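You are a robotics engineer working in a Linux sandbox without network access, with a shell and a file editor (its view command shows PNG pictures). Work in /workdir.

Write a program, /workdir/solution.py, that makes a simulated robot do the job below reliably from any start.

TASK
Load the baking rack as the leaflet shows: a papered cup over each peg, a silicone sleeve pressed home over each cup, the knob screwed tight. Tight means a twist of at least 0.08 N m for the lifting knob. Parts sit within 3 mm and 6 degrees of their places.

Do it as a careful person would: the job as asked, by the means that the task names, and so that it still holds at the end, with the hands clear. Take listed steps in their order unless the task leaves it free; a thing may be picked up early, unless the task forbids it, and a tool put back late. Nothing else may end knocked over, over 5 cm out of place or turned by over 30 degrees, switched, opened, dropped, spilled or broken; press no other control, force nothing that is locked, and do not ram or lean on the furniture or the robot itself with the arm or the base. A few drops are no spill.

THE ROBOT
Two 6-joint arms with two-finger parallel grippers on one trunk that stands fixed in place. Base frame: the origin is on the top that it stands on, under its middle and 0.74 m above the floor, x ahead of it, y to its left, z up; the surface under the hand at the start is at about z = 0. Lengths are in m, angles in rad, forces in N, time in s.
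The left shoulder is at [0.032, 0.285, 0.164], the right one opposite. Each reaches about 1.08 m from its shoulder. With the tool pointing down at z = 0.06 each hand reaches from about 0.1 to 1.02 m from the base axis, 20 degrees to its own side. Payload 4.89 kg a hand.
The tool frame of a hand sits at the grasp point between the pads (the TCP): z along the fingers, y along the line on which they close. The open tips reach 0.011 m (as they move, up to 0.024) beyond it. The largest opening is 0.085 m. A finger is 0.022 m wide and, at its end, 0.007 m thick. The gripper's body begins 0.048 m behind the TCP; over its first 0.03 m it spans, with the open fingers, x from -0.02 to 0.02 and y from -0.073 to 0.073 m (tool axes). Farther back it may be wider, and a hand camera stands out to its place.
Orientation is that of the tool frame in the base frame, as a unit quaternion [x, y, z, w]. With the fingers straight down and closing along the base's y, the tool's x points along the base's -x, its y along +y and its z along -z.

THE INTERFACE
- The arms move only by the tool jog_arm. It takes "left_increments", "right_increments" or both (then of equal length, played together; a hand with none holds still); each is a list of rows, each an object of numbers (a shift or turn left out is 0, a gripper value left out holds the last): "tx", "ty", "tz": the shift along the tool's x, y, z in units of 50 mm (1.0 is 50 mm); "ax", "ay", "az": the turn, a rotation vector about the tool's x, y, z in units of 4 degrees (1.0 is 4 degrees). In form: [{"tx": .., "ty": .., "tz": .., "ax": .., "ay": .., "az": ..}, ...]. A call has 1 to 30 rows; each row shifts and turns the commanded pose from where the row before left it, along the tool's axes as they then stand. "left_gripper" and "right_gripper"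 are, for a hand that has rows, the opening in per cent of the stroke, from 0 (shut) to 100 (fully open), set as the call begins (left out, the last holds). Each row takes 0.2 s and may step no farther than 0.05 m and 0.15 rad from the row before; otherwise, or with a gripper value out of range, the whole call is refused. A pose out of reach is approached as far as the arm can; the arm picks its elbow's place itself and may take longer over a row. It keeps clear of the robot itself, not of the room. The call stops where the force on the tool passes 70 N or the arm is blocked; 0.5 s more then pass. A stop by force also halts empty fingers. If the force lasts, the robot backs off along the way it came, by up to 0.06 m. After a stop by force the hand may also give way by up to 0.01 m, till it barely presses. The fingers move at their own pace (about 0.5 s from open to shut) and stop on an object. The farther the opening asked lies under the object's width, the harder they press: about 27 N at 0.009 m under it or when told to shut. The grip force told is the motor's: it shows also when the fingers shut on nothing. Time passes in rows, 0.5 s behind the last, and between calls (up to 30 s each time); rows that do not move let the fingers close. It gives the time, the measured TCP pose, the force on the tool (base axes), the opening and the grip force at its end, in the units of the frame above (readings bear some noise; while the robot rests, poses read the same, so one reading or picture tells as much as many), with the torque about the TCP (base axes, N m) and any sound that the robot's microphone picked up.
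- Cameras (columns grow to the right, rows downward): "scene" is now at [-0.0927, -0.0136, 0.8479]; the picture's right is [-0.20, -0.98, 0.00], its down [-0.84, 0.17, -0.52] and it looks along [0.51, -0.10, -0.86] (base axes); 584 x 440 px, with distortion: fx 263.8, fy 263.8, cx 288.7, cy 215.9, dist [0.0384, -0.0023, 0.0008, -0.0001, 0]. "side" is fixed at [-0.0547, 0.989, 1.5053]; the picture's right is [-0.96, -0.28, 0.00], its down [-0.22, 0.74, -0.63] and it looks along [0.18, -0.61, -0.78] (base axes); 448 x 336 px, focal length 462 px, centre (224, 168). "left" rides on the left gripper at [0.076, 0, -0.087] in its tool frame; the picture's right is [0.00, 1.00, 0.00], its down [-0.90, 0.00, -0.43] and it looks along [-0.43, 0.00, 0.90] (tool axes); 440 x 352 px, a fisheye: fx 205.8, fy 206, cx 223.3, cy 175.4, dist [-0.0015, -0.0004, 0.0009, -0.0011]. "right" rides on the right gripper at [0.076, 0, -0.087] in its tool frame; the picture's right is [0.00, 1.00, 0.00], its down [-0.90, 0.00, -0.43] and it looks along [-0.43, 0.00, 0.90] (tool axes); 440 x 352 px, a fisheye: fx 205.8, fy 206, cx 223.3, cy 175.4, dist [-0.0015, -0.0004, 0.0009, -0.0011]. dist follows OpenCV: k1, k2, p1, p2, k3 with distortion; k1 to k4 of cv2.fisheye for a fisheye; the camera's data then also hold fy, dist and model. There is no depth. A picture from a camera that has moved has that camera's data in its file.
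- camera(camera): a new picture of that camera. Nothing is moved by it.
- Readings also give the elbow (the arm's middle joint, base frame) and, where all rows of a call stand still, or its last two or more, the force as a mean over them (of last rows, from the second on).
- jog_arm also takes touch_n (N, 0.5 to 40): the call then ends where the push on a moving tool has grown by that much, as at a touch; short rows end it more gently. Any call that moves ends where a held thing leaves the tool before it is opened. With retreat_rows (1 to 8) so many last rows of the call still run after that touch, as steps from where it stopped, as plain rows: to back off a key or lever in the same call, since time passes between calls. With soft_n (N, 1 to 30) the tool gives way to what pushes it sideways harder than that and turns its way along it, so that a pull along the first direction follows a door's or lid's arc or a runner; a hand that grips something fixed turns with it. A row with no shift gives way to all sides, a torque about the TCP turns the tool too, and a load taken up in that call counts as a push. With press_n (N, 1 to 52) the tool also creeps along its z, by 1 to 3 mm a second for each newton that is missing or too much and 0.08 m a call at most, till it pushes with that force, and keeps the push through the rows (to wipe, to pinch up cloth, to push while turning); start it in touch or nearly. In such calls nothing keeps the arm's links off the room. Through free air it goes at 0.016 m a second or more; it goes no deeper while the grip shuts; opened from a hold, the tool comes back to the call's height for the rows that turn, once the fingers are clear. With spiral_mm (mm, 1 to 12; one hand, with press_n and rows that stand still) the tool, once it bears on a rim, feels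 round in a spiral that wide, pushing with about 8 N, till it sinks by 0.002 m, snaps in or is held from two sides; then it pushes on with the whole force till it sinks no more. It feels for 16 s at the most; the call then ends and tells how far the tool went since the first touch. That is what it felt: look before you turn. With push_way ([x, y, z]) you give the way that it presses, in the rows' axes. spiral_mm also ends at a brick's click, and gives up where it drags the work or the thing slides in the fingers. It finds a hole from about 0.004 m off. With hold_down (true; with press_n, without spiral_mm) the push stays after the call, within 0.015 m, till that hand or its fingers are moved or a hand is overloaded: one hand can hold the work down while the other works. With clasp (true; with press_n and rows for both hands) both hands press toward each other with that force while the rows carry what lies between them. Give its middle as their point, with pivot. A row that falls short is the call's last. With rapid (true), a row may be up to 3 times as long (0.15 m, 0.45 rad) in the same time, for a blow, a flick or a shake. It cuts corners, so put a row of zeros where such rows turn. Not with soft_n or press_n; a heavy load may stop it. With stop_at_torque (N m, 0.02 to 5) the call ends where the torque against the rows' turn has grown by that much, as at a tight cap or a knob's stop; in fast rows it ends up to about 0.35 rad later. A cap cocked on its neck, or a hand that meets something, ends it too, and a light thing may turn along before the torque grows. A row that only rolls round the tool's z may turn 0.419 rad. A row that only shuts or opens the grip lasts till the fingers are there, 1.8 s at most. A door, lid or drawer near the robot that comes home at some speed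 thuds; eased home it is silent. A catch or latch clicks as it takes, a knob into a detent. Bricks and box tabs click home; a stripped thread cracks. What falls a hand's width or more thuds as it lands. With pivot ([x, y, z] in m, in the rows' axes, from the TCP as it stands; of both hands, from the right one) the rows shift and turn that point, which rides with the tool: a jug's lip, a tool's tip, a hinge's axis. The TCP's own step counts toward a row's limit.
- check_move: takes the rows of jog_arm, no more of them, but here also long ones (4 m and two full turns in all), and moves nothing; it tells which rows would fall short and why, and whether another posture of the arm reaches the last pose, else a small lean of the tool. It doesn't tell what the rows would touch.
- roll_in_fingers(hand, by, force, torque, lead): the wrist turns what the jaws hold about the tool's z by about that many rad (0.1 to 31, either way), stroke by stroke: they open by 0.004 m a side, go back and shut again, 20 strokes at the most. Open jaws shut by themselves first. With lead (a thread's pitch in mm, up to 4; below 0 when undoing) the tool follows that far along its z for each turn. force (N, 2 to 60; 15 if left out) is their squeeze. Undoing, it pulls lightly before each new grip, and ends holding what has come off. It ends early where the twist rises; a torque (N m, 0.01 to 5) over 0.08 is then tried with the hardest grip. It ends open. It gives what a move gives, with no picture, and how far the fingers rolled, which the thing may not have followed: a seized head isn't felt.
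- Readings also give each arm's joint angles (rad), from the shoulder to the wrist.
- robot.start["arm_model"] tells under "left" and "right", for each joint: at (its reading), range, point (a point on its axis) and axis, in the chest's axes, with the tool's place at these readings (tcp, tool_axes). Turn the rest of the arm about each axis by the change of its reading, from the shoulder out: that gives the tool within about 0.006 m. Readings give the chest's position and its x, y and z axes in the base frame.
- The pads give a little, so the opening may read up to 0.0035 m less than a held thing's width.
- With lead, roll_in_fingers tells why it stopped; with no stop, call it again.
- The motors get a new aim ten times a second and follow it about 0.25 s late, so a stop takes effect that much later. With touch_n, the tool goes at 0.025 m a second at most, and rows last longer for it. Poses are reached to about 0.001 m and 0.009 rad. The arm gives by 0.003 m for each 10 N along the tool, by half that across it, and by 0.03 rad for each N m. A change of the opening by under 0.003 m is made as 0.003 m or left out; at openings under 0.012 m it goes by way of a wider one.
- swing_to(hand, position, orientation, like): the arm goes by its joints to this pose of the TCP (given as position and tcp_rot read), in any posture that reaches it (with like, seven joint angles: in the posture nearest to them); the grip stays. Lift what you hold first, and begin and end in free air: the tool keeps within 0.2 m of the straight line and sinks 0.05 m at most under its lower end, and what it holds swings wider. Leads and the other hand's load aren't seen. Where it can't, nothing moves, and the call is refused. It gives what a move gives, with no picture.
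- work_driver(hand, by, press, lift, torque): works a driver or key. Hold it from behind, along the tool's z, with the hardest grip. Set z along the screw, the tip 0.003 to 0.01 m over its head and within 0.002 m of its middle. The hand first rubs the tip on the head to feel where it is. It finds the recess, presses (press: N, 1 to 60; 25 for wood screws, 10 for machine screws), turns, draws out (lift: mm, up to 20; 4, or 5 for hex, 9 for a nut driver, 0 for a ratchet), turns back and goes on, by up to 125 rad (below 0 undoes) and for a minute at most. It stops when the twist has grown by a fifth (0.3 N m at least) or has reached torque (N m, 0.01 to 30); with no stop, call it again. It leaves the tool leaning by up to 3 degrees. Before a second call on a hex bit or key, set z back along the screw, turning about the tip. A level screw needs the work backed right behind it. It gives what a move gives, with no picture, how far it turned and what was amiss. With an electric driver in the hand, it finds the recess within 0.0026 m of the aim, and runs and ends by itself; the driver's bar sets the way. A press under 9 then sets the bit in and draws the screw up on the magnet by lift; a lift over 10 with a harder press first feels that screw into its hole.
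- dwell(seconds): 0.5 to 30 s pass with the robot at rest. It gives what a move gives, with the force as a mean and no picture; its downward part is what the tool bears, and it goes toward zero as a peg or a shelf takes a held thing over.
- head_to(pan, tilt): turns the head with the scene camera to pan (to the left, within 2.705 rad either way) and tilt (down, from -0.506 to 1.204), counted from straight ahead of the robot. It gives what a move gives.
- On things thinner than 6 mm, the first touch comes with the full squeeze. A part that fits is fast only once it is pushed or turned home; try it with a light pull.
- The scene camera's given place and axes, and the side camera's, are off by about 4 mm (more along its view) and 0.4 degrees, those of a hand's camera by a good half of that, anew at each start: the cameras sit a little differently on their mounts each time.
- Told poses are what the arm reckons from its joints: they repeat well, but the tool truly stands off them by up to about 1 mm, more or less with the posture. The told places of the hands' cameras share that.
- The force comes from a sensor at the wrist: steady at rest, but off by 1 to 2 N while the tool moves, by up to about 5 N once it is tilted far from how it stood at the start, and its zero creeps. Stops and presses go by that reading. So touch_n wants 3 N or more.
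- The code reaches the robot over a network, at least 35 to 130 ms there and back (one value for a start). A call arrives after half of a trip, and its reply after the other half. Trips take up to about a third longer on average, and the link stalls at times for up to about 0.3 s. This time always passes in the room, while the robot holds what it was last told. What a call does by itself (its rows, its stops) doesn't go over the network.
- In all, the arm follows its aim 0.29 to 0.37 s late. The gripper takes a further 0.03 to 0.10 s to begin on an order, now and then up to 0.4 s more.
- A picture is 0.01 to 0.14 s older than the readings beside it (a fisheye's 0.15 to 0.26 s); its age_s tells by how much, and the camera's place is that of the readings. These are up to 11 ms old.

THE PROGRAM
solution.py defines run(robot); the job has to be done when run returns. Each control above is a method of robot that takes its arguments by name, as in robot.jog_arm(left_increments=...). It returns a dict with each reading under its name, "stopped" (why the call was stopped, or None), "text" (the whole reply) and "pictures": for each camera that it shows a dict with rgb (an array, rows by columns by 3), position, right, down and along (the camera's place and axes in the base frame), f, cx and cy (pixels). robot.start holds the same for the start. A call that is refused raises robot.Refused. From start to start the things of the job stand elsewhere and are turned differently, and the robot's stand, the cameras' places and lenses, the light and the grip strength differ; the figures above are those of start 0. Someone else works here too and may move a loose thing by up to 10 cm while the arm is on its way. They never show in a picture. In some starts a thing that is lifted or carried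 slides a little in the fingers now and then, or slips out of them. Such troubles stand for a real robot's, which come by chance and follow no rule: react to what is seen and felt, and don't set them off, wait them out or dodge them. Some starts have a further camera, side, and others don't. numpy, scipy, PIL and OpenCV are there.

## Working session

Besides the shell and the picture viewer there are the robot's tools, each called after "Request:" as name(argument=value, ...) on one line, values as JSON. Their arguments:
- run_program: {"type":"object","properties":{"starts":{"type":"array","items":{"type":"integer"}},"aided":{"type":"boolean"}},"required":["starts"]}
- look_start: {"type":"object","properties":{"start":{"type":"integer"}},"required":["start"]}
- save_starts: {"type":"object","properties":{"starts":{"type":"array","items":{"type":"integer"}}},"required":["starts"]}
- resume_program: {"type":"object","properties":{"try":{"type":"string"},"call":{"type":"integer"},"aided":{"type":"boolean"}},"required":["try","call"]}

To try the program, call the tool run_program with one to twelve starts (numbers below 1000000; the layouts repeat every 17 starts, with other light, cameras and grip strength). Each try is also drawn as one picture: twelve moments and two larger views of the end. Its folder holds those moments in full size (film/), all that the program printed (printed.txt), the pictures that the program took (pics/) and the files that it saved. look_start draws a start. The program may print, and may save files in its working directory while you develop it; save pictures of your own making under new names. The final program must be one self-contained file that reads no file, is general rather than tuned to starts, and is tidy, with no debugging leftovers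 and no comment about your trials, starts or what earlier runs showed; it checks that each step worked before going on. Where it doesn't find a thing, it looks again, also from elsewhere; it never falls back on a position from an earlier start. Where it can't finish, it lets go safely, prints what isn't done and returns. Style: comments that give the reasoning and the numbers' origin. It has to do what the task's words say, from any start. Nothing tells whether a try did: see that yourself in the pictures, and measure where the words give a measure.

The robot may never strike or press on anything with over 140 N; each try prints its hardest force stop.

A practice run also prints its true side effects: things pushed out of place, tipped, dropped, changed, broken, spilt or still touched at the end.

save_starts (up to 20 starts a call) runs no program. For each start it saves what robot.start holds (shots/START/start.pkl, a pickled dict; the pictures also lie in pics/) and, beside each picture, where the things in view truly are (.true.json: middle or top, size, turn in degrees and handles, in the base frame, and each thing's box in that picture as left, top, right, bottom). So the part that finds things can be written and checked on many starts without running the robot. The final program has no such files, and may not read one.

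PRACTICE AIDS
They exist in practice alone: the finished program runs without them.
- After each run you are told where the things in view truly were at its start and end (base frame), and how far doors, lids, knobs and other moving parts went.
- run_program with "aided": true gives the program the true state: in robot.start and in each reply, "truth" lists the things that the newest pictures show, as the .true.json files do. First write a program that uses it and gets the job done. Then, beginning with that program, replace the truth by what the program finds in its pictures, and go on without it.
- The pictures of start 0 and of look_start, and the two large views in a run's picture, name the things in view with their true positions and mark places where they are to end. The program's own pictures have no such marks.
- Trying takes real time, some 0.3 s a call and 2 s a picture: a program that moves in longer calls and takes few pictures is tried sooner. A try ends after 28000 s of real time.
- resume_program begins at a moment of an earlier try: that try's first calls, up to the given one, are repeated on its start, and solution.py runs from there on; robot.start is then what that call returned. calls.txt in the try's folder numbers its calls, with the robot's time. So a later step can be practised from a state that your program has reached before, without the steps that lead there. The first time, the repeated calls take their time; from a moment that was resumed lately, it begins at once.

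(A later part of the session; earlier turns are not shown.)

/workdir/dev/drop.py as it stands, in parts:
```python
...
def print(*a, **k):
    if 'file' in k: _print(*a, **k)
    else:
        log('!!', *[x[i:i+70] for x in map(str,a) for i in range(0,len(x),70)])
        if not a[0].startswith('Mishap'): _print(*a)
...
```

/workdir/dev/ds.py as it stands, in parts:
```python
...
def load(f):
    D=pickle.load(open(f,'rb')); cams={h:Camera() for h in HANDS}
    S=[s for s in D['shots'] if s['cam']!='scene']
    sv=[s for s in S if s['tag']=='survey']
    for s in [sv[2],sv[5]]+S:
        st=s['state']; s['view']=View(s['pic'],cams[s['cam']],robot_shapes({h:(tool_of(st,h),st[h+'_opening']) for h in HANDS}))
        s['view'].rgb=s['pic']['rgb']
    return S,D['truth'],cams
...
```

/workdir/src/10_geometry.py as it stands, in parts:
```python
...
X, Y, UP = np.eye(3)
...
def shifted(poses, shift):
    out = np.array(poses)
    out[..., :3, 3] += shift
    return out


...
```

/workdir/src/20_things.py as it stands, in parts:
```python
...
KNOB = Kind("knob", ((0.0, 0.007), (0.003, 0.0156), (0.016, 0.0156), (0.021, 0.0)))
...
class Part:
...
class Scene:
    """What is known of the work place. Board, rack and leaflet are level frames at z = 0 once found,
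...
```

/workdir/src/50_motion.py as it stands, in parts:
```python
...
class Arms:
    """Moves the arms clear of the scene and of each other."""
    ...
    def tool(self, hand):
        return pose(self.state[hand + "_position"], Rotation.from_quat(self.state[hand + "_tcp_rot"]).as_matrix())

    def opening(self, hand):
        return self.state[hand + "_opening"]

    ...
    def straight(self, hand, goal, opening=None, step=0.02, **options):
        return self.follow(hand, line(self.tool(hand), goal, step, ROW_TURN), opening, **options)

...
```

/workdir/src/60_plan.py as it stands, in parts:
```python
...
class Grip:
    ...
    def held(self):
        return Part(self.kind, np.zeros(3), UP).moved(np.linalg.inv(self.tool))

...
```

View /workdir/runs/032_start1022/film.png

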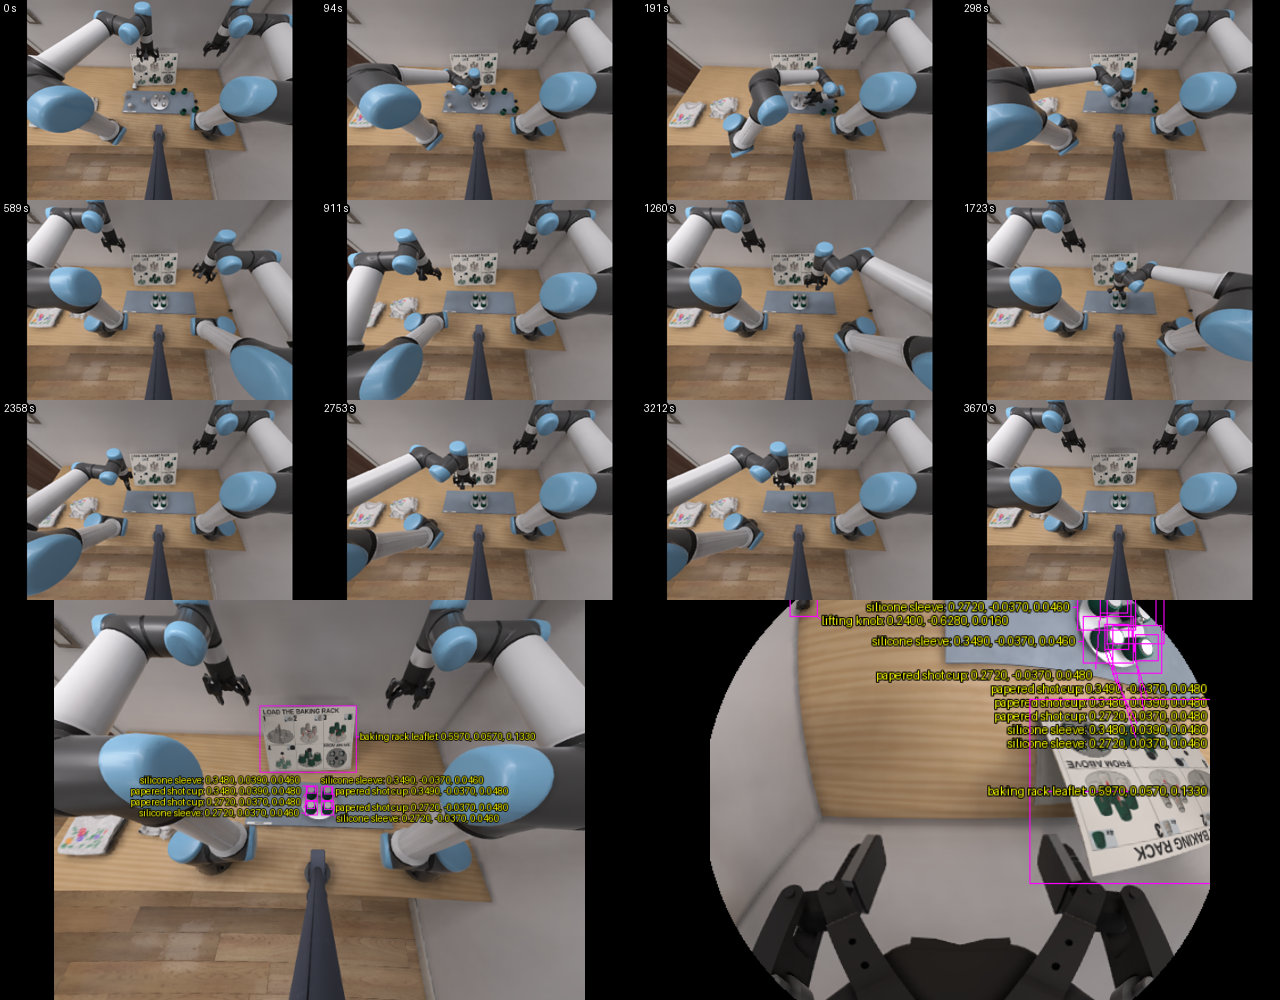

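```bash
cd /workdir && diff runs/027_start1000/solution.py solution.py | grep -v '^---' | cut -c1-170 | head -330
```

```text
85a86,91
> def near(poses, other):
>     """Which poses are much the same as another: within 3 cm and about 0.3 rad."""
>     offset = np.abs(poses - other)
>     return (np.linalg.norm(offset[:, :3, 3], axis=1) < 0.03) & (offset[:, :3, :3].max((1, 2)) < 0.3)
> 
> 
135a142
> ON_SIDE = {CUP: np.radians(96.5), SLEEVE: np.radians(96), KNOB: np.radians(90)}  # a lying part's tilt
206c213
<         self.empty = []  # parts that a close look did not bear out
>         self.doubted = []
213a221,224
>     def doubts(self, part):
>         """How often a close look has not borne out such a part at this place."""
>         return sum(other.kind is part.kind and other.distance(part.middle) < 0 for other in self.doubted)
> 
691c702
< SEEN = 0.5  # a true part scores about 0.6 to 0.9
> SEEN, FAINT = 0.5, 0.35  # a true part scores about 0.6 to 0.9, but less where it merges with a deep shadow
702a714,715
>         if kind is not CUP:  # the sheet's lower margin is blank
>             sheet[1:3] += 0.03 * unit(sheet[0] - sheet[1])
740c753,758
<             gain = gain + (inner[..., 0] * outer[..., 1] - outer[..., 0] * inner[..., 1]).mean(1)
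>             if self.kind is KNOB:  # a deep shadow passes for the knob in the map, but is still lighter than it
>                 lighter = sample(view.light, pixels + outward) - sample(view.light, pixels - outward)
>                 step = inner[..., 0] * outer[..., 1] * np.clip(lighter / 0.5, -1, 1)
>             else:
>                 step = inner[..., 0] * outer[..., 1] - outer[..., 0] * inner[..., 1]
>             gain = gain + step.mean(1)
751,752c769,770
<                 near = sample(view.light, pixel + ring(1.0, 0.0, np.arange(6))[:, :2]).min()
<                 darker.append((np.linalg.norm(view.eye - face), np.percentile(sample(view.light, around), 25) - near))
>                 pit = sample(view.light, pixel + ring(1.0, 0.0, np.arange(6))[:, :2]).min()
>                 darker.append((np.linalg.norm(view.eye - face), np.percentile(sample(view.light, around), 25) - pit))
754a773,778
>     def askew(self, part, middles):
>         """A small handicap, at each of the middles, for a tilt that flat ground alone would not hold."""
>         ground = self.scene.ground_height(middles[:, None] + (part.rim_points() - part.middle))
>         off = min(abs(part.tilt - tilt) for tilt in (0.0, ON_SIDE[self.kind], np.pi))
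>         return 0.06 * (np.ptp(ground, axis=1) == 0) * (off > np.radians(12))
> 
765c789,790
<         return part, (found + self.contrast(part)[0][0]) / 2 - 0.2 * ramp(afloat, 0.004, 0.012)
>         unlikely = 0.2 * ramp(afloat, 0.004, 0.012) + self.askew(part, part.middle[None])[0]
>         return part, (found + self.contrast(part)[0][0]) / 2 - unlikely
773,774c798,799
<             middles = self.scene.resting(self.kind, axis, places)
<             contrast, _ = self.contrast(Part.about(self.kind, spot, axis), middles)
>             part, middles = Part.about(self.kind, spot, axis), self.scene.resting(self.kind, axis, places)
>             contrast = self.contrast(part, middles)[0] - self.askew(part, middles)
792,793c817,818
<     """The loose parts, as many of each kind as wanted at the most, the surest first."""
<     candidates, parts = [], []
>     """The likeliest loose parts, as many of each kind as wanted at the most, and whether all are found beyond doubt."""
>     candidates, parts, sure = [], [], 0
796a822
>     candidates = [(part, score - 0.1 * scene.doubts(part)) for part, score in candidates if score > FAINT]
798,799c824
<         apart = all(other.distance(part.middle) > 0.008 for other in parts)
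<         mirage = sum(other.kind is part.kind and other.distance(part.middle) < 0 for other in scene.empty) > 1
>         apart = all(other.distance(part.middle) > 0.008 for other in parts + scene.rack_parts())
801,802c826
<         lacking = sum(other.kind is part.kind for other in parts) < wanted[part.kind]
<         if score > SEEN and apart and inside and lacking and not mirage:
>         if apart and inside and sum(other.kind is part.kind for other in parts) < wanted[part.kind]:
804c828,829
<     return parts
>             sure += score > SEEN
>     return parts, sure == sum(wanted.values())
889a915,917
>         for shunned in self.shunned[hand]:
>             reached &= ~near(poses, shunned)
>         reached |= near(poses, self.tool(hand))  # wherever the hand has got to, it has to be able to leave
913,915d940
<         for shunned in self.shunned[hand]:
<             near = np.linalg.norm(poses[:, :3, 3] - shunned[:3, 3], axis=1) < 0.03
<             out[near & (np.abs(poses[:, :3, :3] - shunned[:3, :3]).max((1, 2)) < 0.3)] = -1.0
953,956c978,983
<         rows = rows_along(path)
<         for first in range(0, len(rows), 30):
<             stopped = self.jog(hand, rows[first:first + 30], opening, **options)
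<             if stopped:
>         """Gives why the hand stopped on the path, or None. Rows are relative, so after a call that falls short
>         the rest of them would lead astray."""
>         for first in range(0, len(path) - 1, 30):
>             leg = path[first:first + 31]
>             stopped = self.jog(hand, rows_along(leg), opening, **options)
>             if stopped or not self.is_at(hand, leg[-1]):
969c996
<     def check_arrival(self, hand, goal, stopped):
>     def is_at(self, hand, goal):
971c998,1001
<         if distance > 0.006 or angle > 0.04:
>         return distance < 0.006 and angle < 0.04
> 
>     def give_up(self, hand, goal, why):
>         if goal is not PARK[hand]:
973c1003,1008
<             raise Trouble(f"the {hand} hand ended {1000 * distance:.0f} mm from its goal ({stopped})")
>         raise Trouble(why)
> 
>     def check_arrival(self, hand, goal, stopped):
>         if not self.is_at(hand, goal):
>             short, why = 1000 * gap(self.tool(hand), goal)[0], f" ({stopped})" if stopped else ""
>             self.give_up(hand, goal, f"the {hand} hand ended {short:.0f} mm from its goal{why}")
982,983c1017
<             self.shunned[hand].append(goal)
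<             raise Trouble(f"no clear way for the {hand} hand")
>             self.give_up(hand, goal, f"no clear way for the {hand} hand")
1021a1056,1062
> def end_grips(kind):
>     """From end to end, for a part that lies so close along something that no finger fits beside it."""
>     on_axis = [pose(kind.height / 2 * UP, np.c_[side * Y, side * UP, X]) for side in (1, -1)]
>     width = kind.height
>     return [Grip(kind, backed(tips, fingertip(width) - 0.005), width, width + 0.015, False) for tips in on_axis]
> 
> 
1034c1075
<     CUP: round_grips(CUP, 0.032, 0.039, 0.062, CONE_DEPTHS, 55),
>     CUP: round_grips(CUP, 0.032, 0.039, 0.062, CONE_DEPTHS, 55) + end_grips(CUP),
1036c1077
<     KNOB: round_grips(KNOB, 0.0095, 0.032, 0.050, KNOB_DEPTHS, 0),
>     KNOB: round_grips(KNOB, 0.0095, 0.032, 0.050, KNOB_DEPTHS, 0) + end_grips(KNOB),
1040d1080
< ON_SIDE = {CUP: np.radians(96.5), SLEEVE: np.radians(96), KNOB: np.radians(90)}  # a lying part's tilt
1113c1153
<     def free_spots(self, near):
>     def free_spots(self, part):
1117,1118c1157,1158
<         room = self.scene.thing_distance(spots, near)
<         way = np.linalg.norm(spots - near.middle, axis=1) + np.linalg.norm(spots - self.scene.rack[:3, 3], axis=1)
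>         room = self.scene.thing_distance(spots, part)
>         way = np.linalg.norm(spots - part.middle, axis=1) + np.linalg.norm(spots - self.scene.rack[:3, 3], axis=1)
1271,1274c1311
<         views = [view for hand in arms.in_use for view in views[hand]]
<         scene.board, scene.leaflet = (frame if better is None else better for frame, better in
<                                       ((scene.board, find_board(views)), (scene.leaflet, find_leaflet(views))))
<         if not self.find_loose(views):
>         if not self.find_loose([view for hand in arms.in_use for view in views[hand]]):
1283,1285c1320,1325
<         """Finds the loose parts anew; True if none is lacking."""
<         self.scene.loose = find_parts(views, self.scene, self.missing())
<         return len(self.scene.loose) == sum(self.missing().values())
>         """Finds anew all that can be pushed about; True if no part is lacking or in doubt."""
>         scene = self.scene
>         scene.board, scene.leaflet = (frame if better is None else better for frame, better in
>                                       ((scene.board, find_board(views)), (scene.leaflet, find_leaflet(views))))
>         scene.loose, complete = find_parts(views, scene, self.missing())
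>         return complete
1323,1324c1363,1365
<             if score < SEEN or (judged[0] > 0.3 and still_there[0] < 0.3):
<                 scene.empty.append(part)
>             least = FAINT if scene.doubts(part) else SEEN  # it has been looked for anew, and found here again
>             if score < least or (judged[0] > 0.3 and still_there[0] < least - 0.2):
>                 scene.doubted.append(part)
1583c1624,1625
<         for part in sorted(parts, key=lambda part: np.linalg.norm(part.middle - scene.rack[:3, 3]) + part.tilt):
>         parts.sort(key=lambda part: (scene.doubts(part), np.linalg.norm(part.middle - scene.rack[:3, 3]) + part.tilt))
>         for part in parts:
```

```bash
cd /workdir && cat dev/log.py; cat build.sh; grep -l 'slipped' runs/*/printed.txt | wc -l; cat runs/*/printed.txt | grep -o 'the [a-z]* slipped' | sort | uniq -c; for r in runs/0[12]*_start*/printed.txt runs/03*/printed.txt; do echo $r $(grep -o 'the [a-z]* slipped' $r | cut -d' ' -f2 | tr '\n' ' '); done | awk 'NF>1' | sed 's/runs.//; s/.printed.txt//' | tr '\n' ';'
```

```text
# ---- development only
import pickle, time
_J = {}
def _fmt(a):
    if isinstance(a, Part): return f"<{a.kind.name} {np.round(a.middle*1000).astype(int).tolist()} {np.degrees(a.tilt):.0f}d>"
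    if isinstance(a, (list, tuple)): return "[" + " ".join(map(_fmt, a)) + "]"
    if isinstance(a, np.ndarray): return "[" + " ".join(f"{v:.4g}" for v in np.round(a.ravel(), 4)) + "]"
    if isinstance(a, (float, np.floating)): return f"{round(float(a),4):.4g}"
    return str(a)[:70]
def log(*a):
    j = _J.get('job')
    with open('log.txt', 'a') as f: print(f"{j.arms.state['time']:.0f}s c{_J['calls']} p{len(_J['shots'])}", *map(_fmt, a), file=f)
class _Spy:
    def __init__(s, r): s._r = r
    def __getattr__(s, n):
        v = getattr(s._r, n)
        if not callable(v) or n == 'Refused': return v
        def f(**k):
            _J['calls'] += 1; r = v(**k)
            if n == 'camera':
                j = _J['job']; sc = j.scene; h = k['camera']
                _J['shots'].append(dict(cam=h, pic=r['pictures'][h], truth=r.get('truth'), state={a: b for a, b in j.arms.state.items() if a not in ('pictures', 'text', 'truth', 'arm_model')},
                    mount=j.cameras[h].mount, hue=j.cameras[h].board_hue, board=sc.board, leaflet=sc.leaflet, rack=sc.rack, on_peg=[x.name for x in sc.loads[:4]], on_post=sc.loads[4].name, home=list(j.home), calls=_J['calls'],
                    loose=[(p.kind.name, p.foot, p.axis) for p in sc.loose], held=j.arms.held[h] and (j.arms.held[h].kind.name, j.arms.held[h].foot, j.arms.held[h].axis)))
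                _J['truth'] = r.get('truth')
            return r
        return f
def truths(job, hand):
    if job.robot.start.get('truth') is None: return ''
    T = job.robot.camera(camera=hand).get('truth') or []
    return [f"{t['name'][-4:]}{np.round(np.array(t['centre'])*1000).astype(int).tolist()}y{t['yaw']:.0f}t{t['tilt']}" for t in T if t['name'].endswith(('rack', 'knob'))]
_run, _init, _print = run, Job.__init__, print
def _init2(s, robot): _init(s, robot); _J['job'] = s
Job.__init__ = _init2
def print(*a, **k):
    if 'file' not in k: log('!!', *[x[i:i+70] for x in map(str,a) for i in range(0,len(x),70)])
    _print(*a, **k)
def run(robot):
    _J.update(calls=0, shots=[])
    try: _run(_Spy(robot))
    finally: pickle.dump(_J['shots'], open('shots.pkl', 'wb'))
#!/bin/sh
cd /workdir; cat src/*.py "$@" > solution.py; python -m py_compile solution.py
32
     29 the cup slipped
     10 the knob slipped
      5 the sleeve slipped
010_start0 cup;012_start9 knob;014_start22 cup;014_start24 cup;014_start25 cup;014_start29 cup;014_start9 cup;015_start27 cup;015_start28 cup cup;015_start38 cup;015_start47 cup;016_start53 sleeve knob;016_start63 knob;016_start68 cup;018_start56 cup;018_start85 cup cup cup;026_start51 sleeve;027_start1002 cup;027_start1003 cup;027_start1010 cup cup;028_start1001 cup cup sleeve knob;029_start402 cup;029_start403 cup;029_start404 cup;032_start1012 knob;032_start1013 cup;032_start1014 knob knob;032_start1018 cup sleeve sleeve;032_start1019 knob;032_start1020 cup knob;032_start1021 cup;032_start1022 knob;
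```

```bash
cd /workdir && ls runs/032_start1022/pics | head -5; cat runs/032_start1022/pics/$(ls runs/032_start1022/pics | grep json | sed -n 8p); for r in 012_start9 016_start53 016_start63 028_start1001; do echo == $r; grep -B8 -A3 'knob slipped' runs/$r/log.txt | cut -c1-220; done
```

```text
000_left.json
000_left.png
000_right.json
000_right.png
000_scene.json
{"position": [0.2241, -0.098, 0.3664], "right": [0.0005, 1.0, 0.0001], "down": [0.9026, -0.0004, 0.4304], "along": [0.4304, -0.0, -0.9026], "f": 205.8, "cx": 223.3, "cy": 175.4, "fy": 206.0, "dist": [-0.0015, -0.0004, 0.0009, -0.0011], "model": "fisheye", "age_s": 0.187}== 012_start9
458s c283 p57 confirm 0.7522 <sleeve [274, 41, 46] 1d>
464s c287 p57 grip right sleeve 0 0.0441 None
466s c288 p57 press 22     snap -0.0011 [-4 -4.9 23.8]
470s c292 p58 fit_rack 0.7096 [0.3115 0.0017]
470s c292 p58 confirm 0.851 <sleeve [274, 41, 46] 0d>
476s c298 p60 close <knob [151, -110, 10] 180d> 0.712 [0.6598] [1]
476s c298 p60 plan right 135 None
482s c301 p60 grip right knob 135 0.0312 None
485s c303 p60 !! Looking again: the knob slipped out of the right hand.
504s c316 p64 fit_rack 0.76 [0.3121 0.0021]
504s c316 p64 parts [<knob [220, -48, 21] 180d>]
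504s c316 p64 !! Looking again: no way to take the knob at [ 0.22 -0.05].
== 016_start53
482s c277 p57 close <knob [324, -342, 13] 25d> 0.6066 [0.4415] [1]
482s c277 p57 plan right 30 None
488s c280 p57 grip right knob 30 0.0315 None
493s c284 p58 held 0.7817 [-0.0032 0.0003 0.0026] 0 <knob [309, -200, 61] 0d>
499s c287 p58 lower -0.0016 True [-0.4 -0.3 -0.2]
512s c295 p60 close <knob [310, -201, 21] 0d> 0.7742 [0.6731] [1]
512s c295 p60 plan right 0 4
518s c298 p60 grip right knob 0 0.0315 None
521s c300 p60 !! Mishap: the knob slipped out of the right hand.
538s c313 p64 fit_rack 0.7763 [0.3107 0.001]
549s c322 p67 fit_rack 0.8483 [0.3108 0.0011]
549s c322 p67 load_at 4 [0.5889 0.1162]
== 016_start63
429s c259 p54 grip right sleeve 0 0.0439 None
431s c260 p54 press 22     snap -0.0008 [-3.3 -5.1 21.2]
436s c264 p55 fit_rack 0.7307 [0.3118 0.1009]
436s c264 p55 load_at 0 [0.117 0.4301 0.8276]
436s c264 p55 confirm <sleeve [351, 140, 44] 3d>
445s c270 p57 close <knob [307, -248, 10] 0d> 0.5864 [0.4348] [1]
445s c270 p57 plan right 0 4
451s c273 p57 grip right knob 0 0.0312 None
456s c275 p57 !! Mishap: the knob slipped out of the right hand.
475s c288 p61 fit_rack 0.7116 [0.3111 0.0997]
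490s c297 p64 fit_rack 0.7847 [0.3111 0.0999]
490s c297 p64 load_at 4 [0.4607 0.2397]
== 028_start1001
706s c414 p90 close <knob [441, -173, 12] 25d> 0.7506 [0.7046] [1]
706s c414 p90 plan right 15 None
712s c417 p90 grip right knob 15 0.0319 None
716s c421 p91 held 0.5687 [0.0016 0.0002 0.0015] 0 <knob [391, -139, 61] 0d>
722s c424 p91 lower 0.003 True [-0.4 -1.6 0.4]
735s c432 p93 close <knob [390, -138, 21] 0d> 0.7595 [0.6358] [1]
735s c432 p93 plan right 0 4
740s c435 p93 grip right knob 0 0.0319 None
744s c437 p93 !! Mishap: the knob slipped out of the right hand.
760s c450 p97 fit_rack 0.7267 [0.3107 0.0001]
771s c459 p100 fit_rack 0.8659 [0.3106 -0.0001]
771s c459 p100 load_at 4 [0.6778 0.1014]
```

```bash
cd /workdir && cat > dev/slips.py <<'E'
import sys,json,glob,re,numpy as np
for d in sys.argv[1:]:
    calls=[l.split() for l in open(d+'/calls.txt')]
    cams=[int(c[0]) for c in calls if c[-1]=='camera']
    pics=sorted(f for f in glob.glob(d+'/pics/*.json') if '/000_' not in f)
    print(d,len(cams),len(pics))
    P=[np.array(json.load(open(f))['position']) for f in pics]
    for k in range(2,len(P)):
        if abs(abs(P[k][1])-0.33)<0.004 and abs(P[k][0]-0.264)<0.004 and abs(P[k][2]-0.387)<0.004 and k>5 and P[k-1][2]<0.36 and cams[k]<520:
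            print('  survey at',cams[k],'prev pic',cams[k-1],P[k-1].round(3),[(c[0],c[1]) for c in calls[cams[k-1]-1:cams[k]]])
E
python dev/slips.py runs/032_start{1012,1014,1019,1020,1022} | cut -c1-330
```

```text
runs/032_start1012 585 585
  survey at 131 prev pic 125 [0.309 0.079 0.251] [('125', '219.9'), ('126', '220.9'), ('127', '223.8'), ('128', '224.9'), ('129', '229.1'), ('130', '230.2'), ('131', '230.3')]
  survey at 239 prev pic 230 [ 0.311 -0.074  0.253] [('230', '396.6'), ('231', '397.6'), ('232', '398.7'), ('233', '401.2'), ('234', '402.9'), ('235', '405.3'), ('236', '406.8'), ('237', '408.3'), ('238', '409.4'), ('239', '409.5')]
  survey at 344 prev pic 341 [0.31  0.078 0.252] [('341', '567.9'), ('342', '570.6'), ('343', '571.7'), ('344', '571.8')]
  survey at 413 prev pic 410 [ 0.31  -0.074  0.252] [('410', '691.9'), ('411', '693.6'), ('412', '694.8'), ('413', '694.9')]
  survey at 480 prev pic 477 [0.31  0.078 0.252] [('477', '813.6'), ('478', '819.7'), ('479', '820.9'), ('480', '821.0')]
runs/032_start1014 86 86
  survey at 288 prev pic 280 [ 0.177 -0.19   0.216] [('280', '490.1'), ('281', '491.9'), ('282', '494.6'), ('283', '496.6'), ('284', '498.2'), ('285', '499.6'), ('286', '502.0'), ('287', '503.1'), ('288', '503.1')]
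  survey at 322 prev pic 314 [ 0.161 -0.199  0.216] [('314', '544.4'), ('315', '546.3'), ('316', '549.1'), ('317', '550.9'), ('318', '552.5'), ('319', '554.2'), ('320', '556.6'), ('321', '557.7'), ('322', '557.7')]
  survey at 369 prev pic 361 [ 0.398 -0.188  0.168] [('361', '631.3'), ('362', '632.3'), ('363', '634.8'), ('364', '638.3'), ('365', '639.5'), ('366', '641.0'), ('367', '646.3'), ('368', '647.4'), ('369', '647.5')]
runs/032_start1019 66 66
  survey at 289 prev pic 281 [ 0.246 -0.273  0.192] [('281', '462.6'), ('282', '464.0'), ('283', '466.6'), ('284', '468.2'), ('285', '469.6'), ('286', '475.1'), ('287', '479.8'), ('288', '480.8'), ('289', '480.9')]
runs/032_start1020 76 76
  survey at 68 prev pic 60 [0.289 0.206 0.196] [('60', '105.9'), ('61', '107.5'), ('62', '110.2'), ('63', '111.9'), ('64', '113.5'), ('65', '118.6'), ('66', '121.1'), ('67', '122.1'), ('68', '122.1')]
  survey at 306 prev pic 298 [ 0.212 -0.194  0.204] [('298', '496.2'), ('299', '497.5'), ('300', '500.0'), ('301', '501.2'), ('302', '502.7'), ('303', '504.5'), ('304', '509.0'), ('305', '510.0'), ('306', '510.1')]
runs/032_start1022 608 608
  survey at 107 prev pic 100 [ 0.31  -0.075  0.253] [('100', '178.7'), ('101', '180.1'), ('102', '182.8'), ('103', '184.4'), ('104', '185.9'), ('105', '191.2'), ('106', '192.3'), ('107', '192.4')]
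  survey at 230 prev pic 222 [0.31  0.078 0.251] [('222', '392.1'), ('223', '393.2'), ('224', '396.5'), ('225', '399.0'), ('226', '400.1'), ('227', '401.6'), ('228', '402.9'), ('229', '404.0'), ('230', '404.1')]
  survey at 308 prev pic 305 [ 0.311 -0.075  0.252] [('305', '528.2'), ('306', '531.3'), ('307', '532.4'), ('308', '532.5')]
  survey at 378 prev pic 375 [0.31  0.078 0.252] [('375', '657.5'), ('376', '660.6'), ('377', '661.7'), ('378', '661.8')]
  survey at 444 prev pic 441 [ 0.311 -0.075  0.252] [('441', '774.5'), ('442', '784.4'), ('443', '785.5'), ('444', '785.5')]
  survey at 511 prev pic 508 [0.31  0.078 0.252] [('508', '902.8'), ('509', '905.0'), ('510', '906.1'), ('511', '906.2')]
```

```bash
cd /workdir && ls runs/032_start1022/pics | grep json | tr '\n' ' ' | cut -c1-900; echo; sed -n 265,310p runs/032_start1022/calls.txt | tr '\n' ';'; echo; sed -n 295,345p runs/032_start1012/calls.txt | tr '\n' ';'
```

```text
000_left.json 000_right.json 000_scene.json 000_side.json 006_left.json 009_left.json 014_right.json 018_right.json 022_right.json 025_right.json 029_right.json 034_left.json 038_left.json 041_left.json 045_left.json 049_left.json 058_left.json 067_left.json 071_left.json 074_left.json 083_left.json 092_left.json 096_left.json 099_left.json 1002_left.json 1005_left.json 1008_left.json 1011_left.json 1014_left.json 1017_left.json 1021_right.json 1024_right.json 1028_right.json 1031_right.json 1034_right.json 1037_right.json 1041_left.json 1044_left.json 1047_left.json 1050_left.json 1053_left.json 1056_left.json 1059_left.json 1063_right.json 1066_right.json 1069_right.json 1072_right.json 1075_right.json 1079_right.json 1082_right.json 1086_left.json 1089_left.json 108_left.json 1092_left.json 1095_left.json 1098_left.json 1101_left.json 1105_right.json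 1108_right.json 1111_right.json 11

265 456.9 s jog_arm;266 458.0 s dwell;267 458.1 s camera;268 460.5 s jog_arm;269 461.6 s dwell;270 461.6 s camera;271 463.4 s jog_arm;272 464.5 s dwell;273 464.6 s camera;274 470.8 s jog_arm;275 471.9 s dwell;276 471.9 s camera;277 474.6 s jog_arm;278 479.4 s jog_arm;279 480.5 s dwell;280 480.6 s camera;281 484.3 s jog_arm;282 485.4 s dwell;283 485.5 s camera;284 489.3 s jog_arm;285 490.4 s dwell;286 490.4 s camera;287 492.8 s jog_arm;288 493.9 s dwell;289 494.0 s camera;290 503.7 s jog_arm;291 504.8 s dwell;292 504.9 s camera;293 510.5 s jog_arm;294 511.6 s dwell;295 511.7 s camera;296 515.6 s jog_arm;297 518.3 s jog_arm;298 519.4 s dwell;299 519.5 s camera;300 522.0 s jog_arm;301 523.1 s dwell;302 523.1 s camera;303 527.0 s jog_arm;304 528.1 s dwell;305 528.2 s camera;306 531.3 s jog_arm;307 532.4 s dwell;308 532.5 s camera;309 537.9 s jog_arm;310 538.9 s dwell;
295 495.4 s jog_arm;296 496.6 s jog_arm;297 498.3 s jog_arm;298 505.1 s jog_arm;299 506.3 s dwell;300 506.4 s camera;301 507.4 s jog_arm;302 510.7 s jog_arm;303 513.2 s jog_arm;304 514.3 s jog_arm;305 515.8 s jog_arm;306 517.2 s jog_arm;307 518.3 s dwell;308 518.4 s camera;309 519.5 s jog_arm;310 520.6 s jog_arm;311 523.1 s jog_arm;312 524.8 s jog_arm;313 527.1 s jog_arm;314 529.1 s jog_arm;315 530.6 s jog_arm;316 531.8 s dwell;317 531.9 s camera;318 534.5 s jog_arm;319 535.6 s dwell;320 535.7 s camera;321 537.9 s jog_arm;322 539.0 s dwell;323 539.1 s camera;324 540.7 s jog_arm;325 543.2 s jog_arm;326 545.0 s jog_arm;327 546.5 s jog_arm;328 550.9 s jog_arm;329 553.4 s jog_arm;330 554.5 s dwell;331 554.6 s camera;332 556.9 s jog_arm;333 558.0 s dwell;334 558.2 s camera;335 561.1 s jog_arm;336 563.2 s jog_arm;337 564.3 s dwell;338 564.4 s camera;339 566.6 s jog_arm;340 567.7 s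 dwell;341 567.9 s camera;342 570.6 s jog_arm;343 571.7 s dwell;344 571.8 s camera;345 574.2 s jog_arm;
```

```bash
cd /workdir && sed -i 's|pics=sorted(f for f in glob.glob(d+./pics/\*.json.) if ./000_. not in f)|pics=sorted((f for f in glob.glob(d+"/pics/*.json") if "/000_" not in f),key=lambda f:int(f.split("/")[-1].split("_")[0]))|; s/cams\[k\]<520/cams[k]<335/' dev/slips.py && python dev/slips.py runs/032_start{1012,1022} | cut -c1-330
```

```text
runs/032_start1012 585 585
  survey at 138 prev pic 131 [ 0.248 -0.139  0.21 ] [('131', '230.3'), ('132', '231.3'), ('133', '233.7'), ('134', '234.8'), ('135', '236.3'), ('136', '240.3'), ('137', '241.4'), ('138', '241.5')]
  survey at 331 prev pic 323 [ 0.334 -0.106  0.089] [('323', '539.1'), ('324', '540.7'), ('325', '543.2'), ('326', '545.0'), ('327', '546.5'), ('328', '550.9'), ('329', '553.4'), ('330', '554.5'), ('331', '554.6')]
runs/032_start1022 608 608
  survey at 254 prev pic 246 [ 0.336 -0.407  0.2  ] [('246', '428.9'), ('247', '430.3'), ('248', '432.7'), ('249', '434.4'), ('250', '436.1'), ('251', '437.2'), ('252', '440.1'), ('253', '441.2'), ('254', '441.3')]
  survey at 317 prev pic 314 [ 0.31  -0.075  0.253] [('314', '543.4'), ('315', '555.0'), ('316', '556.1'), ('317', '556.2')]
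```

```bash
cd /workdir && cat > solution.py <<'E'
def run(robot):
    s = robot.start
    print({k: v for k, v in s.items() if k in ("time","stopped","right_position","right_tcp_rot","right_opening","right_grip_force","left_position","left_tcp_rot","left_opening","heard","right_contact_force")})
    r = robot.camera(camera="right")
    print([(t['name'], t['centre'], t['tilt']) for t in r.get("truth", []) if 'knob' in t['name']])
    r = robot.camera(camera="scene")
    print([(t['name'], t['centre'], t['tilt']) for t in r.get("truth", []) if 'knob' in t['name']])
E
```

```text
(no output)
```

Request:
resume_program(try="032_start1022", call=250, aided=true)

```text
start 1022: the program ran to its end; ended at 436 s after 2 calls; force stops 0; side effects: bake knob is still touched; picture: runs/033_start1022/film.png
truly, at the start (base frame, m): papered shot cup middle [0.47, 0.253, 0.032], turned 82.0 degrees; papered shot cup middle [0.347, 0.318, 0.039], turned -68.0 degrees; papered shot cup middle [0.31, 0.142, 0.039], turned -156.0 degrees; papered shot cup middle [0.247, 0.259, 0.039], turned -139.0 degrees; silicone sleeve middle [0.411, -0.129, 0.037], turned 169.0 degrees; silicone sleeve middle [0.419, -0.24, 0.037], turned 70.0 degrees; silicone sleeve middle [0.233, -0.316, 0.037], turned -57.0 degrees; silicone sleeve middle [0.207, -0.21, 0.037], turned -118.0 degrees; lifting knob middle [0.324, -0.342, 0.014], turned 43.0 degrees; baking rack leaflet middle [0.597, 0.057, 0.133], turned -86.0 degrees; baking rack middle [0.31, 0.0, 0.061], turned -90.0 degrees; baking work board middle [0.31, 0.0, 0.006], turned -90.0 degrees
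truly, at the end (base frame, m): papered shot cup middle [0.272, -0.037, 0.048], turned 170.0 degrees; papered shot cup middle [0.349, -0.037, 0.048], turned -113.0 degrees; papered shot cup middle [0.348, 0.039, 0.048], turned 128.0 degrees; papered shot cup middle [0.272, 0.037, 0.048], turned 102.0 degrees; silicone sleeve middle [0.349, -0.037, 0.046], turned -88.0 degrees; silicone sleeve middle [0.348, 0.039, 0.046], turned 96.0 degrees; silicone sleeve middle [0.272, 0.037, 0.046], turned 100.0 degrees; silicone sleeve middle [0.272, -0.037, 0.046], turned -134.0 degrees; lifting knob middle [0.323, -0.341, 0.054], turned 43.0 degrees; baking rack middle [0.31, 0.0, 0.061], turned -90.0 degrees; baking work board middle [0.31, 0.0, 0.006], turned -90.0 degrees; baking rack leaflet middle [0.597, 0.057, 0.133], turned -86.0 degrees
{'stopped': None, 'time': 436.1, 'left_position': [0.5593, 0.3322, 0.3494], 'left_tcp_rot': [-0.001, 1.0, -0.001, -0.001], 'left_opening': 0.0605, 'right_position': [0.3292, -0.3391, 0.0742], 'right_tcp_rot': [-0.554, 0.823, 0.051, -0.117], 'right_contact_force': [-0.9, 0.2, 0.3], 'right_opening': 0.0312, 'right_grip_force': 37.5}
[('lifting knob', [0.323, -0.341, 0.054], 25)]
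[('lifting knob', [0.323, -0.341, 0.054], 25)]
```

Request:
resume_program(try="032_start1022", call=251, aided=true)

```text
start 1022: the program ran to its end; ended at 438 s after 2 calls; force stops 0; side effects: bake knob is still touched; picture: runs/034_start1022/film.png
truly, at the start (base frame, m): papered shot cup middle [0.47, 0.253, 0.032], turned 82.0 degrees; papered shot cup middle [0.347, 0.318, 0.039], turned -68.0 degrees; papered shot cup middle [0.31, 0.142, 0.039], turned -156.0 degrees; papered shot cup middle [0.247, 0.259, 0.039], turned -139.0 degrees; silicone sleeve middle [0.411, -0.129, 0.037], turned 169.0 degrees; silicone sleeve middle [0.419, -0.24, 0.037], turned 70.0 degrees; silicone sleeve middle [0.233, -0.316, 0.037], turned -57.0 degrees; silicone sleeve middle [0.207, -0.21, 0.037], turned -118.0 degrees; lifting knob middle [0.324, -0.342, 0.014], turned 43.0 degrees; baking rack leaflet middle [0.597, 0.057, 0.133], turned -86.0 degrees; baking rack middle [0.31, 0.0, 0.061], turned -90.0 degrees; baking work board middle [0.31, 0.0, 0.006], turned -90.0 degrees
truly, at the end (base frame, m): papered shot cup middle [0.272, -0.037, 0.048], turned 170.0 degrees; papered shot cup middle [0.349, -0.037, 0.048], turned -113.0 degrees; papered shot cup middle [0.348, 0.039, 0.048], turned 128.0 degrees; papered shot cup middle [0.272, 0.037, 0.048], turned 102.0 degrees; silicone sleeve middle [0.349, -0.037, 0.046], turned -88.0 degrees; silicone sleeve middle [0.348, 0.039, 0.046], turned 96.0 degrees; silicone sleeve middle [0.272, 0.037, 0.046], turned 100.0 degrees; silicone sleeve middle [0.272, -0.037, 0.046], turned -134.0 degrees; lifting knob middle [0.309, -0.199, 0.062], turned 87.0 degrees; baking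 rack middle [0.31, 0.0, 0.061], turned -90.0 degrees; baking work board middle [0.31, 0.0, 0.006], turned -90.0 degrees; baking rack leaflet middle [0.597, 0.057, 0.133], turned -86.0 degrees
{'stopped': None, 'time': 438.0, 'left_position': [0.5593, 0.3322, 0.3494], 'left_tcp_rot': [-0.001, 1.0, -0.001, -0.001], 'left_opening': 0.0605, 'right_position': [0.3058, -0.188, 0.0792], 'right_tcp_rot': [0.767, -0.588, 0.206, 0.156], 'right_contact_force': [1.6, -1.4, 1.6], 'right_opening': 0.0312, 'right_grip_force': 37.5}
[('lifting knob', [0.309, -0.199, 0.062], 2)]
[('lifting knob', [0.309, -0.199, 0.062], 2)]
```

Request:
resume_program(try="032_start1014", call=285, aided=true)

```text
start 1014: the program ran to its end; ended at 500 s after 2 calls; force stops 0; side effects: none; picture: runs/035_start1014/film.png
truly, at the start (base frame, m): papered shot cup middle [0.405, 0.105, 0.019], turned -86.0 degrees; papered shot cup middle [0.146, 0.186, 0.039], turned 36.0 degrees; papered shot cup middle [0.352, 0.263, 0.039], turned -161.0 degrees; papered shot cup middle [0.271, 0.272, 0.039], turned -175.0 degrees; silicone sleeve middle [0.408, -0.282, 0.026], turned -84.0 degrees; silicone sleeve middle [0.31, -0.198, 0.037], turned 62.0 degrees; silicone sleeve middle [0.27, -0.288, 0.037], turned 100.0 degrees; silicone sleeve middle [0.173, -0.325, 0.037], turned 46.0 degrees; lifting knob middle [0.152, -0.205, 0.022], turned -63.0 degrees; baking rack leaflet middle [0.527, -0.024, 0.133], turned -91.0 degrees
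truly, at the end (base frame, m): papered shot cup middle [0.222, -0.087, 0.048], turned -113.0 degrees; papered shot cup middle [0.223, -0.011, 0.048], turned 23.0 degrees; papered shot cup middle [0.299, -0.087, 0.048], turned 65.0 degrees; papered shot cup middle [0.298, -0.011, 0.048], turned 79.0 degrees; silicone sleeve middle [0.298, -0.011, 0.046], turned -135.0 degrees; silicone sleeve middle [0.299, -0.087, 0.046], turned 5.0 degrees; silicone sleeve middle [0.223, -0.011, 0.046], turned 137.0 degrees; silicone sleeve middle [0.222, -0.087, 0.046], turned 85.0 degrees; lifting knob middle [0.185, -0.201, 0.022], turned -84.0 degrees; baking rack middle [0.26, -0.05, 0.061], turned -90.0 degrees; baking work board middle [0.26, -0.05, 0.006], turned -90.0 degrees; baking rack leaflet middle [0.527, -0.024, 0.133], turned -91.0 degrees
{'stopped': 'stopped in row 4 (right hand): the held thing left the tool; the commanded pose is now the measured one', 'time': 499.6, 'left_position': [0.5575, 0.3317, 0.3503], 'left_tcp_rot': [-0.004, 1.0, 0.0, 0.0], 'left_opening': 0.06, 'right_position': [0.265, -0.1974, 0.0816], 'right_tcp_rot': [-0.163, 0.952, -0.043, -0.254], 'right_contact_force': [-1.6, 0.3, 0.8], 'right_opening': 0.0, 'right_grip_force': 27.9}
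[('lifting knob', [0.185, -0.201, 0.022], 0)]
[('lifting knob', [0.185, -0.201, 0.022], 0)]
```

Request:
resume_program(try="032_start1012", call=328, aided=true)

```text
start 1012: the program ran to its end; ended at 551 s after 2 calls; force stops 0; side effects: none; picture: runs/036_start1012/film.png
truly, at the start (base frame, m): papered shot cup middle [0.155, 0.198, 0.019], turned -100.0 degrees; papered shot cup middle [0.454, 0.203, 0.028], turned 79.0 degrees; papered shot cup middle [0.334, 0.317, 0.039], turned -22.0 degrees; papered shot cup middle [0.37, 0.145, 0.039], turned 127.0 degrees; silicone sleeve middle [0.382, -0.165, 0.037], turned 85.0 degrees; silicone sleeve middle [0.344, -0.309, 0.037], turned -37.0 degrees; silicone sleeve middle [0.257, -0.349, 0.032], turned -29.0 degrees; silicone sleeve middle [0.458, -0.179, 0.026], turned 178.0 degrees; lifting knob middle [0.15, -0.109, 0.011], turned -106.0 degrees; baking rack leaflet middle [0.617, 0.01, 0.133], turned -89.0 degrees
truly, at the end (base frame, m): papered shot cup middle [0.273, -0.037, 0.048], turned -69.0 degrees; papered shot cup middle [0.273, 0.039, 0.048], turned 35.0 degrees; papered shot cup middle [0.349, -0.038, 0.048], turned -67.0 degrees; papered shot cup middle [0.349, 0.039, 0.048], turned 52.0 degrees; silicone sleeve middle [0.349, -0.038, 0.046], turned 17.0 degrees; silicone sleeve middle [0.349, 0.039, 0.046], turned 7.0 degrees; silicone sleeve middle [0.273, 0.039, 0.046], turned 69.0 degrees; silicone sleeve middle [0.273, -0.037, 0.046], turned -62.0 degrees; lifting knob middle [-0.052, -0.446, 0.016], turned -102.0 degrees; baking rack middle [0.31, 0.0, 0.061], turned -90.0 degrees; baking work board middle [0.31, 0.0, 0.006], turned -90.0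 degrees; baking rack leaflet middle [0.617, 0.01, 0.133], turned -89.0 degrees
{'stopped': 'stopped in row 19 (right hand): the held thing left the tool; the commanded pose is now the measured one', 'time': 550.9, 'left_position': [0.5595, 0.3303, 0.3507], 'left_tcp_rot': [0.0, 1.0, 0.001, -0.002], 'left_opening': 0.0628, 'right_position': [0.2246, -0.1288, 0.1198], 'right_tcp_rot': [-0.385, 0.84, 0.161, -0.347], 'right_contact_force': [-0.9, -0.7, 0.4], 'right_opening': 0.0, 'right_grip_force': 25.7}
[('lifting knob', [-0.046, -0.42, 0.016], 90)]
[('lifting knob', [-0.05, -0.437, 0.016], 90)]
```

```bash
cd /workdir && cat solution.py && ls runs | tail -8 && ls dev
```

```text
def run(robot):
    s = robot.start
    print({k: v for k, v in s.items() if k in ("time","stopped","right_position","right_tcp_rot","right_opening","right_grip_force","left_position","left_tcp_rot","left_opening","heard","right_contact_force")})
    r = robot.camera(camera="right")
    print([(t['name'], t['centre'], t['tilt']) for t in r.get("truth", []) if 'knob' in t['name']])
    r = robot.camera(camera="scene")
    print([(t['name'], t['centre'], t['tilt']) for t in r.get("truth", []) if 'knob' in t['name']])
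032_start1020
032_start1021
032_start1022
032_start1023
033_start1022
034_start1022
035_start1014
036_start1012
base.py
bench.py
ch.py
cm.py
cma.py
collect.py
drop.py
ds.py
expo.py
final_v2.py
geo.py
k.py
kb.py
kn.py
knobtest.py
kset.py
kvar.py
ld.py
log.py
lv.py
mc.py
mc2.py
meas.py
mont.py
onehand.py
places.py
probe_self.py
same.py
slips.py
sub.py
t1.py
t10.py
t11.py
t12.py
t13.py
t14.py
t15.py
t16.py
t2.py
t20.py
t21.py
t22.py
t23.py
t24.py
t25.py
t26.py
t27.py
t28.py
t29.py
t3.py
t4.py
t5.py
t6.py
t7.py
t8.py
t9.py
tq.py
view.py
wash.py
z.py
```

Request:
resume_program(try="032_start1014", call=283, aided=true)

```text
start 1014: the program ran to its end; ended at 497 s after 2 calls; force stops 0; side effects: bake knob is still touched; picture: runs/037_start1014/film.png
truly, at the start (base frame, m): papered shot cup middle [0.405, 0.105, 0.019], turned -86.0 degrees; papered shot cup middle [0.146, 0.186, 0.039], turned 36.0 degrees; papered shot cup middle [0.352, 0.263, 0.039], turned -161.0 degrees; papered shot cup middle [0.271, 0.272, 0.039], turned -175.0 degrees; silicone sleeve middle [0.408, -0.282, 0.026], turned -84.0 degrees; silicone sleeve middle [0.31, -0.198, 0.037], turned 62.0 degrees; silicone sleeve middle [0.27, -0.288, 0.037], turned 100.0 degrees; silicone sleeve middle [0.173, -0.325, 0.037], turned 46.0 degrees; lifting knob middle [0.152, -0.205, 0.022], turned -63.0 degrees; baking rack leaflet middle [0.527, -0.024, 0.133], turned -91.0 degrees
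truly, at the end (base frame, m): papered shot cup middle [0.222, -0.087, 0.048], turned -113.0 degrees; papered shot cup middle [0.223, -0.011, 0.048], turned 23.0 degrees; papered shot cup middle [0.299, -0.087, 0.048], turned 65.0 degrees; papered shot cup middle [0.298, -0.011, 0.048], turned 79.0 degrees; silicone sleeve middle [0.298, -0.011, 0.046], turned -135.0 degrees; silicone sleeve middle [0.299, -0.087, 0.046], turned 5.0 degrees; silicone sleeve middle [0.223, -0.011, 0.046], turned 137.0 degrees; silicone sleeve middle [0.222, -0.087, 0.046], turned 85.0 degrees; lifting knob middle [0.152, -0.205, 0.022], turned -64.0 degrees; baking rack middle [0.26, -0.05, 0.061], turned -90.0 degrees; baking work board middle [0.26, -0.05, 0.006], turned -90.0 degrees; baking rack leaflet middle [0.527, -0.024, 0.133], turned -91.0 degrees
{'stopped': None, 'time': 496.6, 'left_position': [0.5574, 0.3316, 0.3503], 'left_tcp_rot': [-0.004, 1.0, 0.0, 0.0], 'left_opening': 0.06, 'right_position': [0.1634, -0.1981, 0.0393], 'right_tcp_rot': [-0.251, 0.933, -0.068, -0.25], 'right_contact_force': [-1.0, -0.4, 1.5], 'right_opening': 0.0321, 'right_grip_force': 35.0}
[('lifting knob', [0.152, -0.205, 0.022], 1)]
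[('lifting knob', [0.152, -0.205, 0.022], 1)]
```

```bash
cd /workdir && cat > dev/griptest.py <<'E'

def run(robot):
    arms = Arms(robot, Scene()); h = "right"
    arms.held[h] = Part(KNOB, np.zeros(3), UP)
    def show(tag):
        r = robot.camera(camera=h); T = arms.tool(h)
        k = [t for t in r.get("truth", []) if 'knob' in t['name']]
        print(tag, round(arms.state['time'],1), round(arms.opening(h),4), arms.state[h+'_grip_force'], [(np.round(1000*(np.array(t['centre'])-T[:3,3])@T[:3,:3],1).tolist(), t['tilt']) for t in k])
    show('start'); a = arms.tool(h)
    try:
        up = shifted(a, 0.04*UP); arms.straight(h, up, step=0.01); show('lift')
        for k in range(3):
            arms.straight(h, shifted(up, [0.14,0,0]), step=0.035); show('out')
            arms.straight(h, up, step=0.035); show('back')
    except Trouble as t:
        print(t); show('lost')
E
./build.sh dev/griptest.py
```

```text
(no output)
```

Request:
resume_program(try="032_start1014", call=283, aided=true)

```text
start 1014: the program ran to its end; ended at 510 s after 15 calls; force stops 0; side effects: bake knob is still touched; picture: runs/038_start1014/film.png
truly, at the start (base frame, m): papered shot cup middle [0.405, 0.105, 0.019], turned -86.0 degrees; papered shot cup middle [0.146, 0.186, 0.039], turned 36.0 degrees; papered shot cup middle [0.352, 0.263, 0.039], turned -161.0 degrees; papered shot cup middle [0.271, 0.272, 0.039], turned -175.0 degrees; silicone sleeve middle [0.408, -0.282, 0.026], turned -84.0 degrees; silicone sleeve middle [0.31, -0.198, 0.037], turned 62.0 degrees; silicone sleeve middle [0.27, -0.288, 0.037], turned 100.0 degrees; silicone sleeve middle [0.173, -0.325, 0.037], turned 46.0 degrees; lifting knob middle [0.152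, -0.205, 0.022], turned -63.0 degrees; baking rack leaflet middle [0.527, -0.024, 0.133], turned -91.0 degrees
truly, at the end (base frame, m): papered shot cup middle [0.222, -0.087, 0.048], turned -113.0 degrees; papered shot cup middle [0.223, -0.011, 0.048], turned 23.0 degrees; papered shot cup middle [0.299, -0.087, 0.048], turned 65.0 degrees; papered shot cup middle [0.298, -0.011, 0.048], turned 79.0 degrees; silicone sleeve middle [0.298, -0.011, 0.046], turned -135.0 degrees; silicone sleeve middle [0.299, -0.087, 0.046], turned 5.0 degrees; silicone sleeve middle [0.223, -0.011, 0.046], turned 137.0 degrees; silicone sleeve middle [0.222, -0.087, 0.046], turned 85.0 degrees; lifting knob middle [0.152, -0.205, 0.062], turned -64.0 degrees; baking rack middle [0.26, -0.05, 0.061], turned -90.0 degrees; baking work board middle [0.26, -0.05, 0.006], turned -90.0 degrees; baking rack leaflet middle [0.527, -0.024, 0.133], turned -91.0 degrees
start 496.6 0.0321 35.0 [([2.9, -0.2, 21.6], 1)]
lift 498.5 0.0321 34.5 [([2.9, -0.0, 21.9], 1)]
out 500.3 0.0321 33.9 [([2.1, -0.0, 22.1], 1)]
back 501.9 0.0321 34.8 [([2.7, 0.4, 22.5], 1)]
out 503.7 0.0321 35.0 [([3.1, -0.2, 21.9], 1)]
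back 505.6 0.0321 34.6 [([3.1, 0.9, 22.2], 1)]
out 507.4 0.0321 34.4 [([2.7, 0.3, 21.4], 1)]
back 509.3 0.0321 34.9 [([3.0, -0.2, 21.7], 1)]
```

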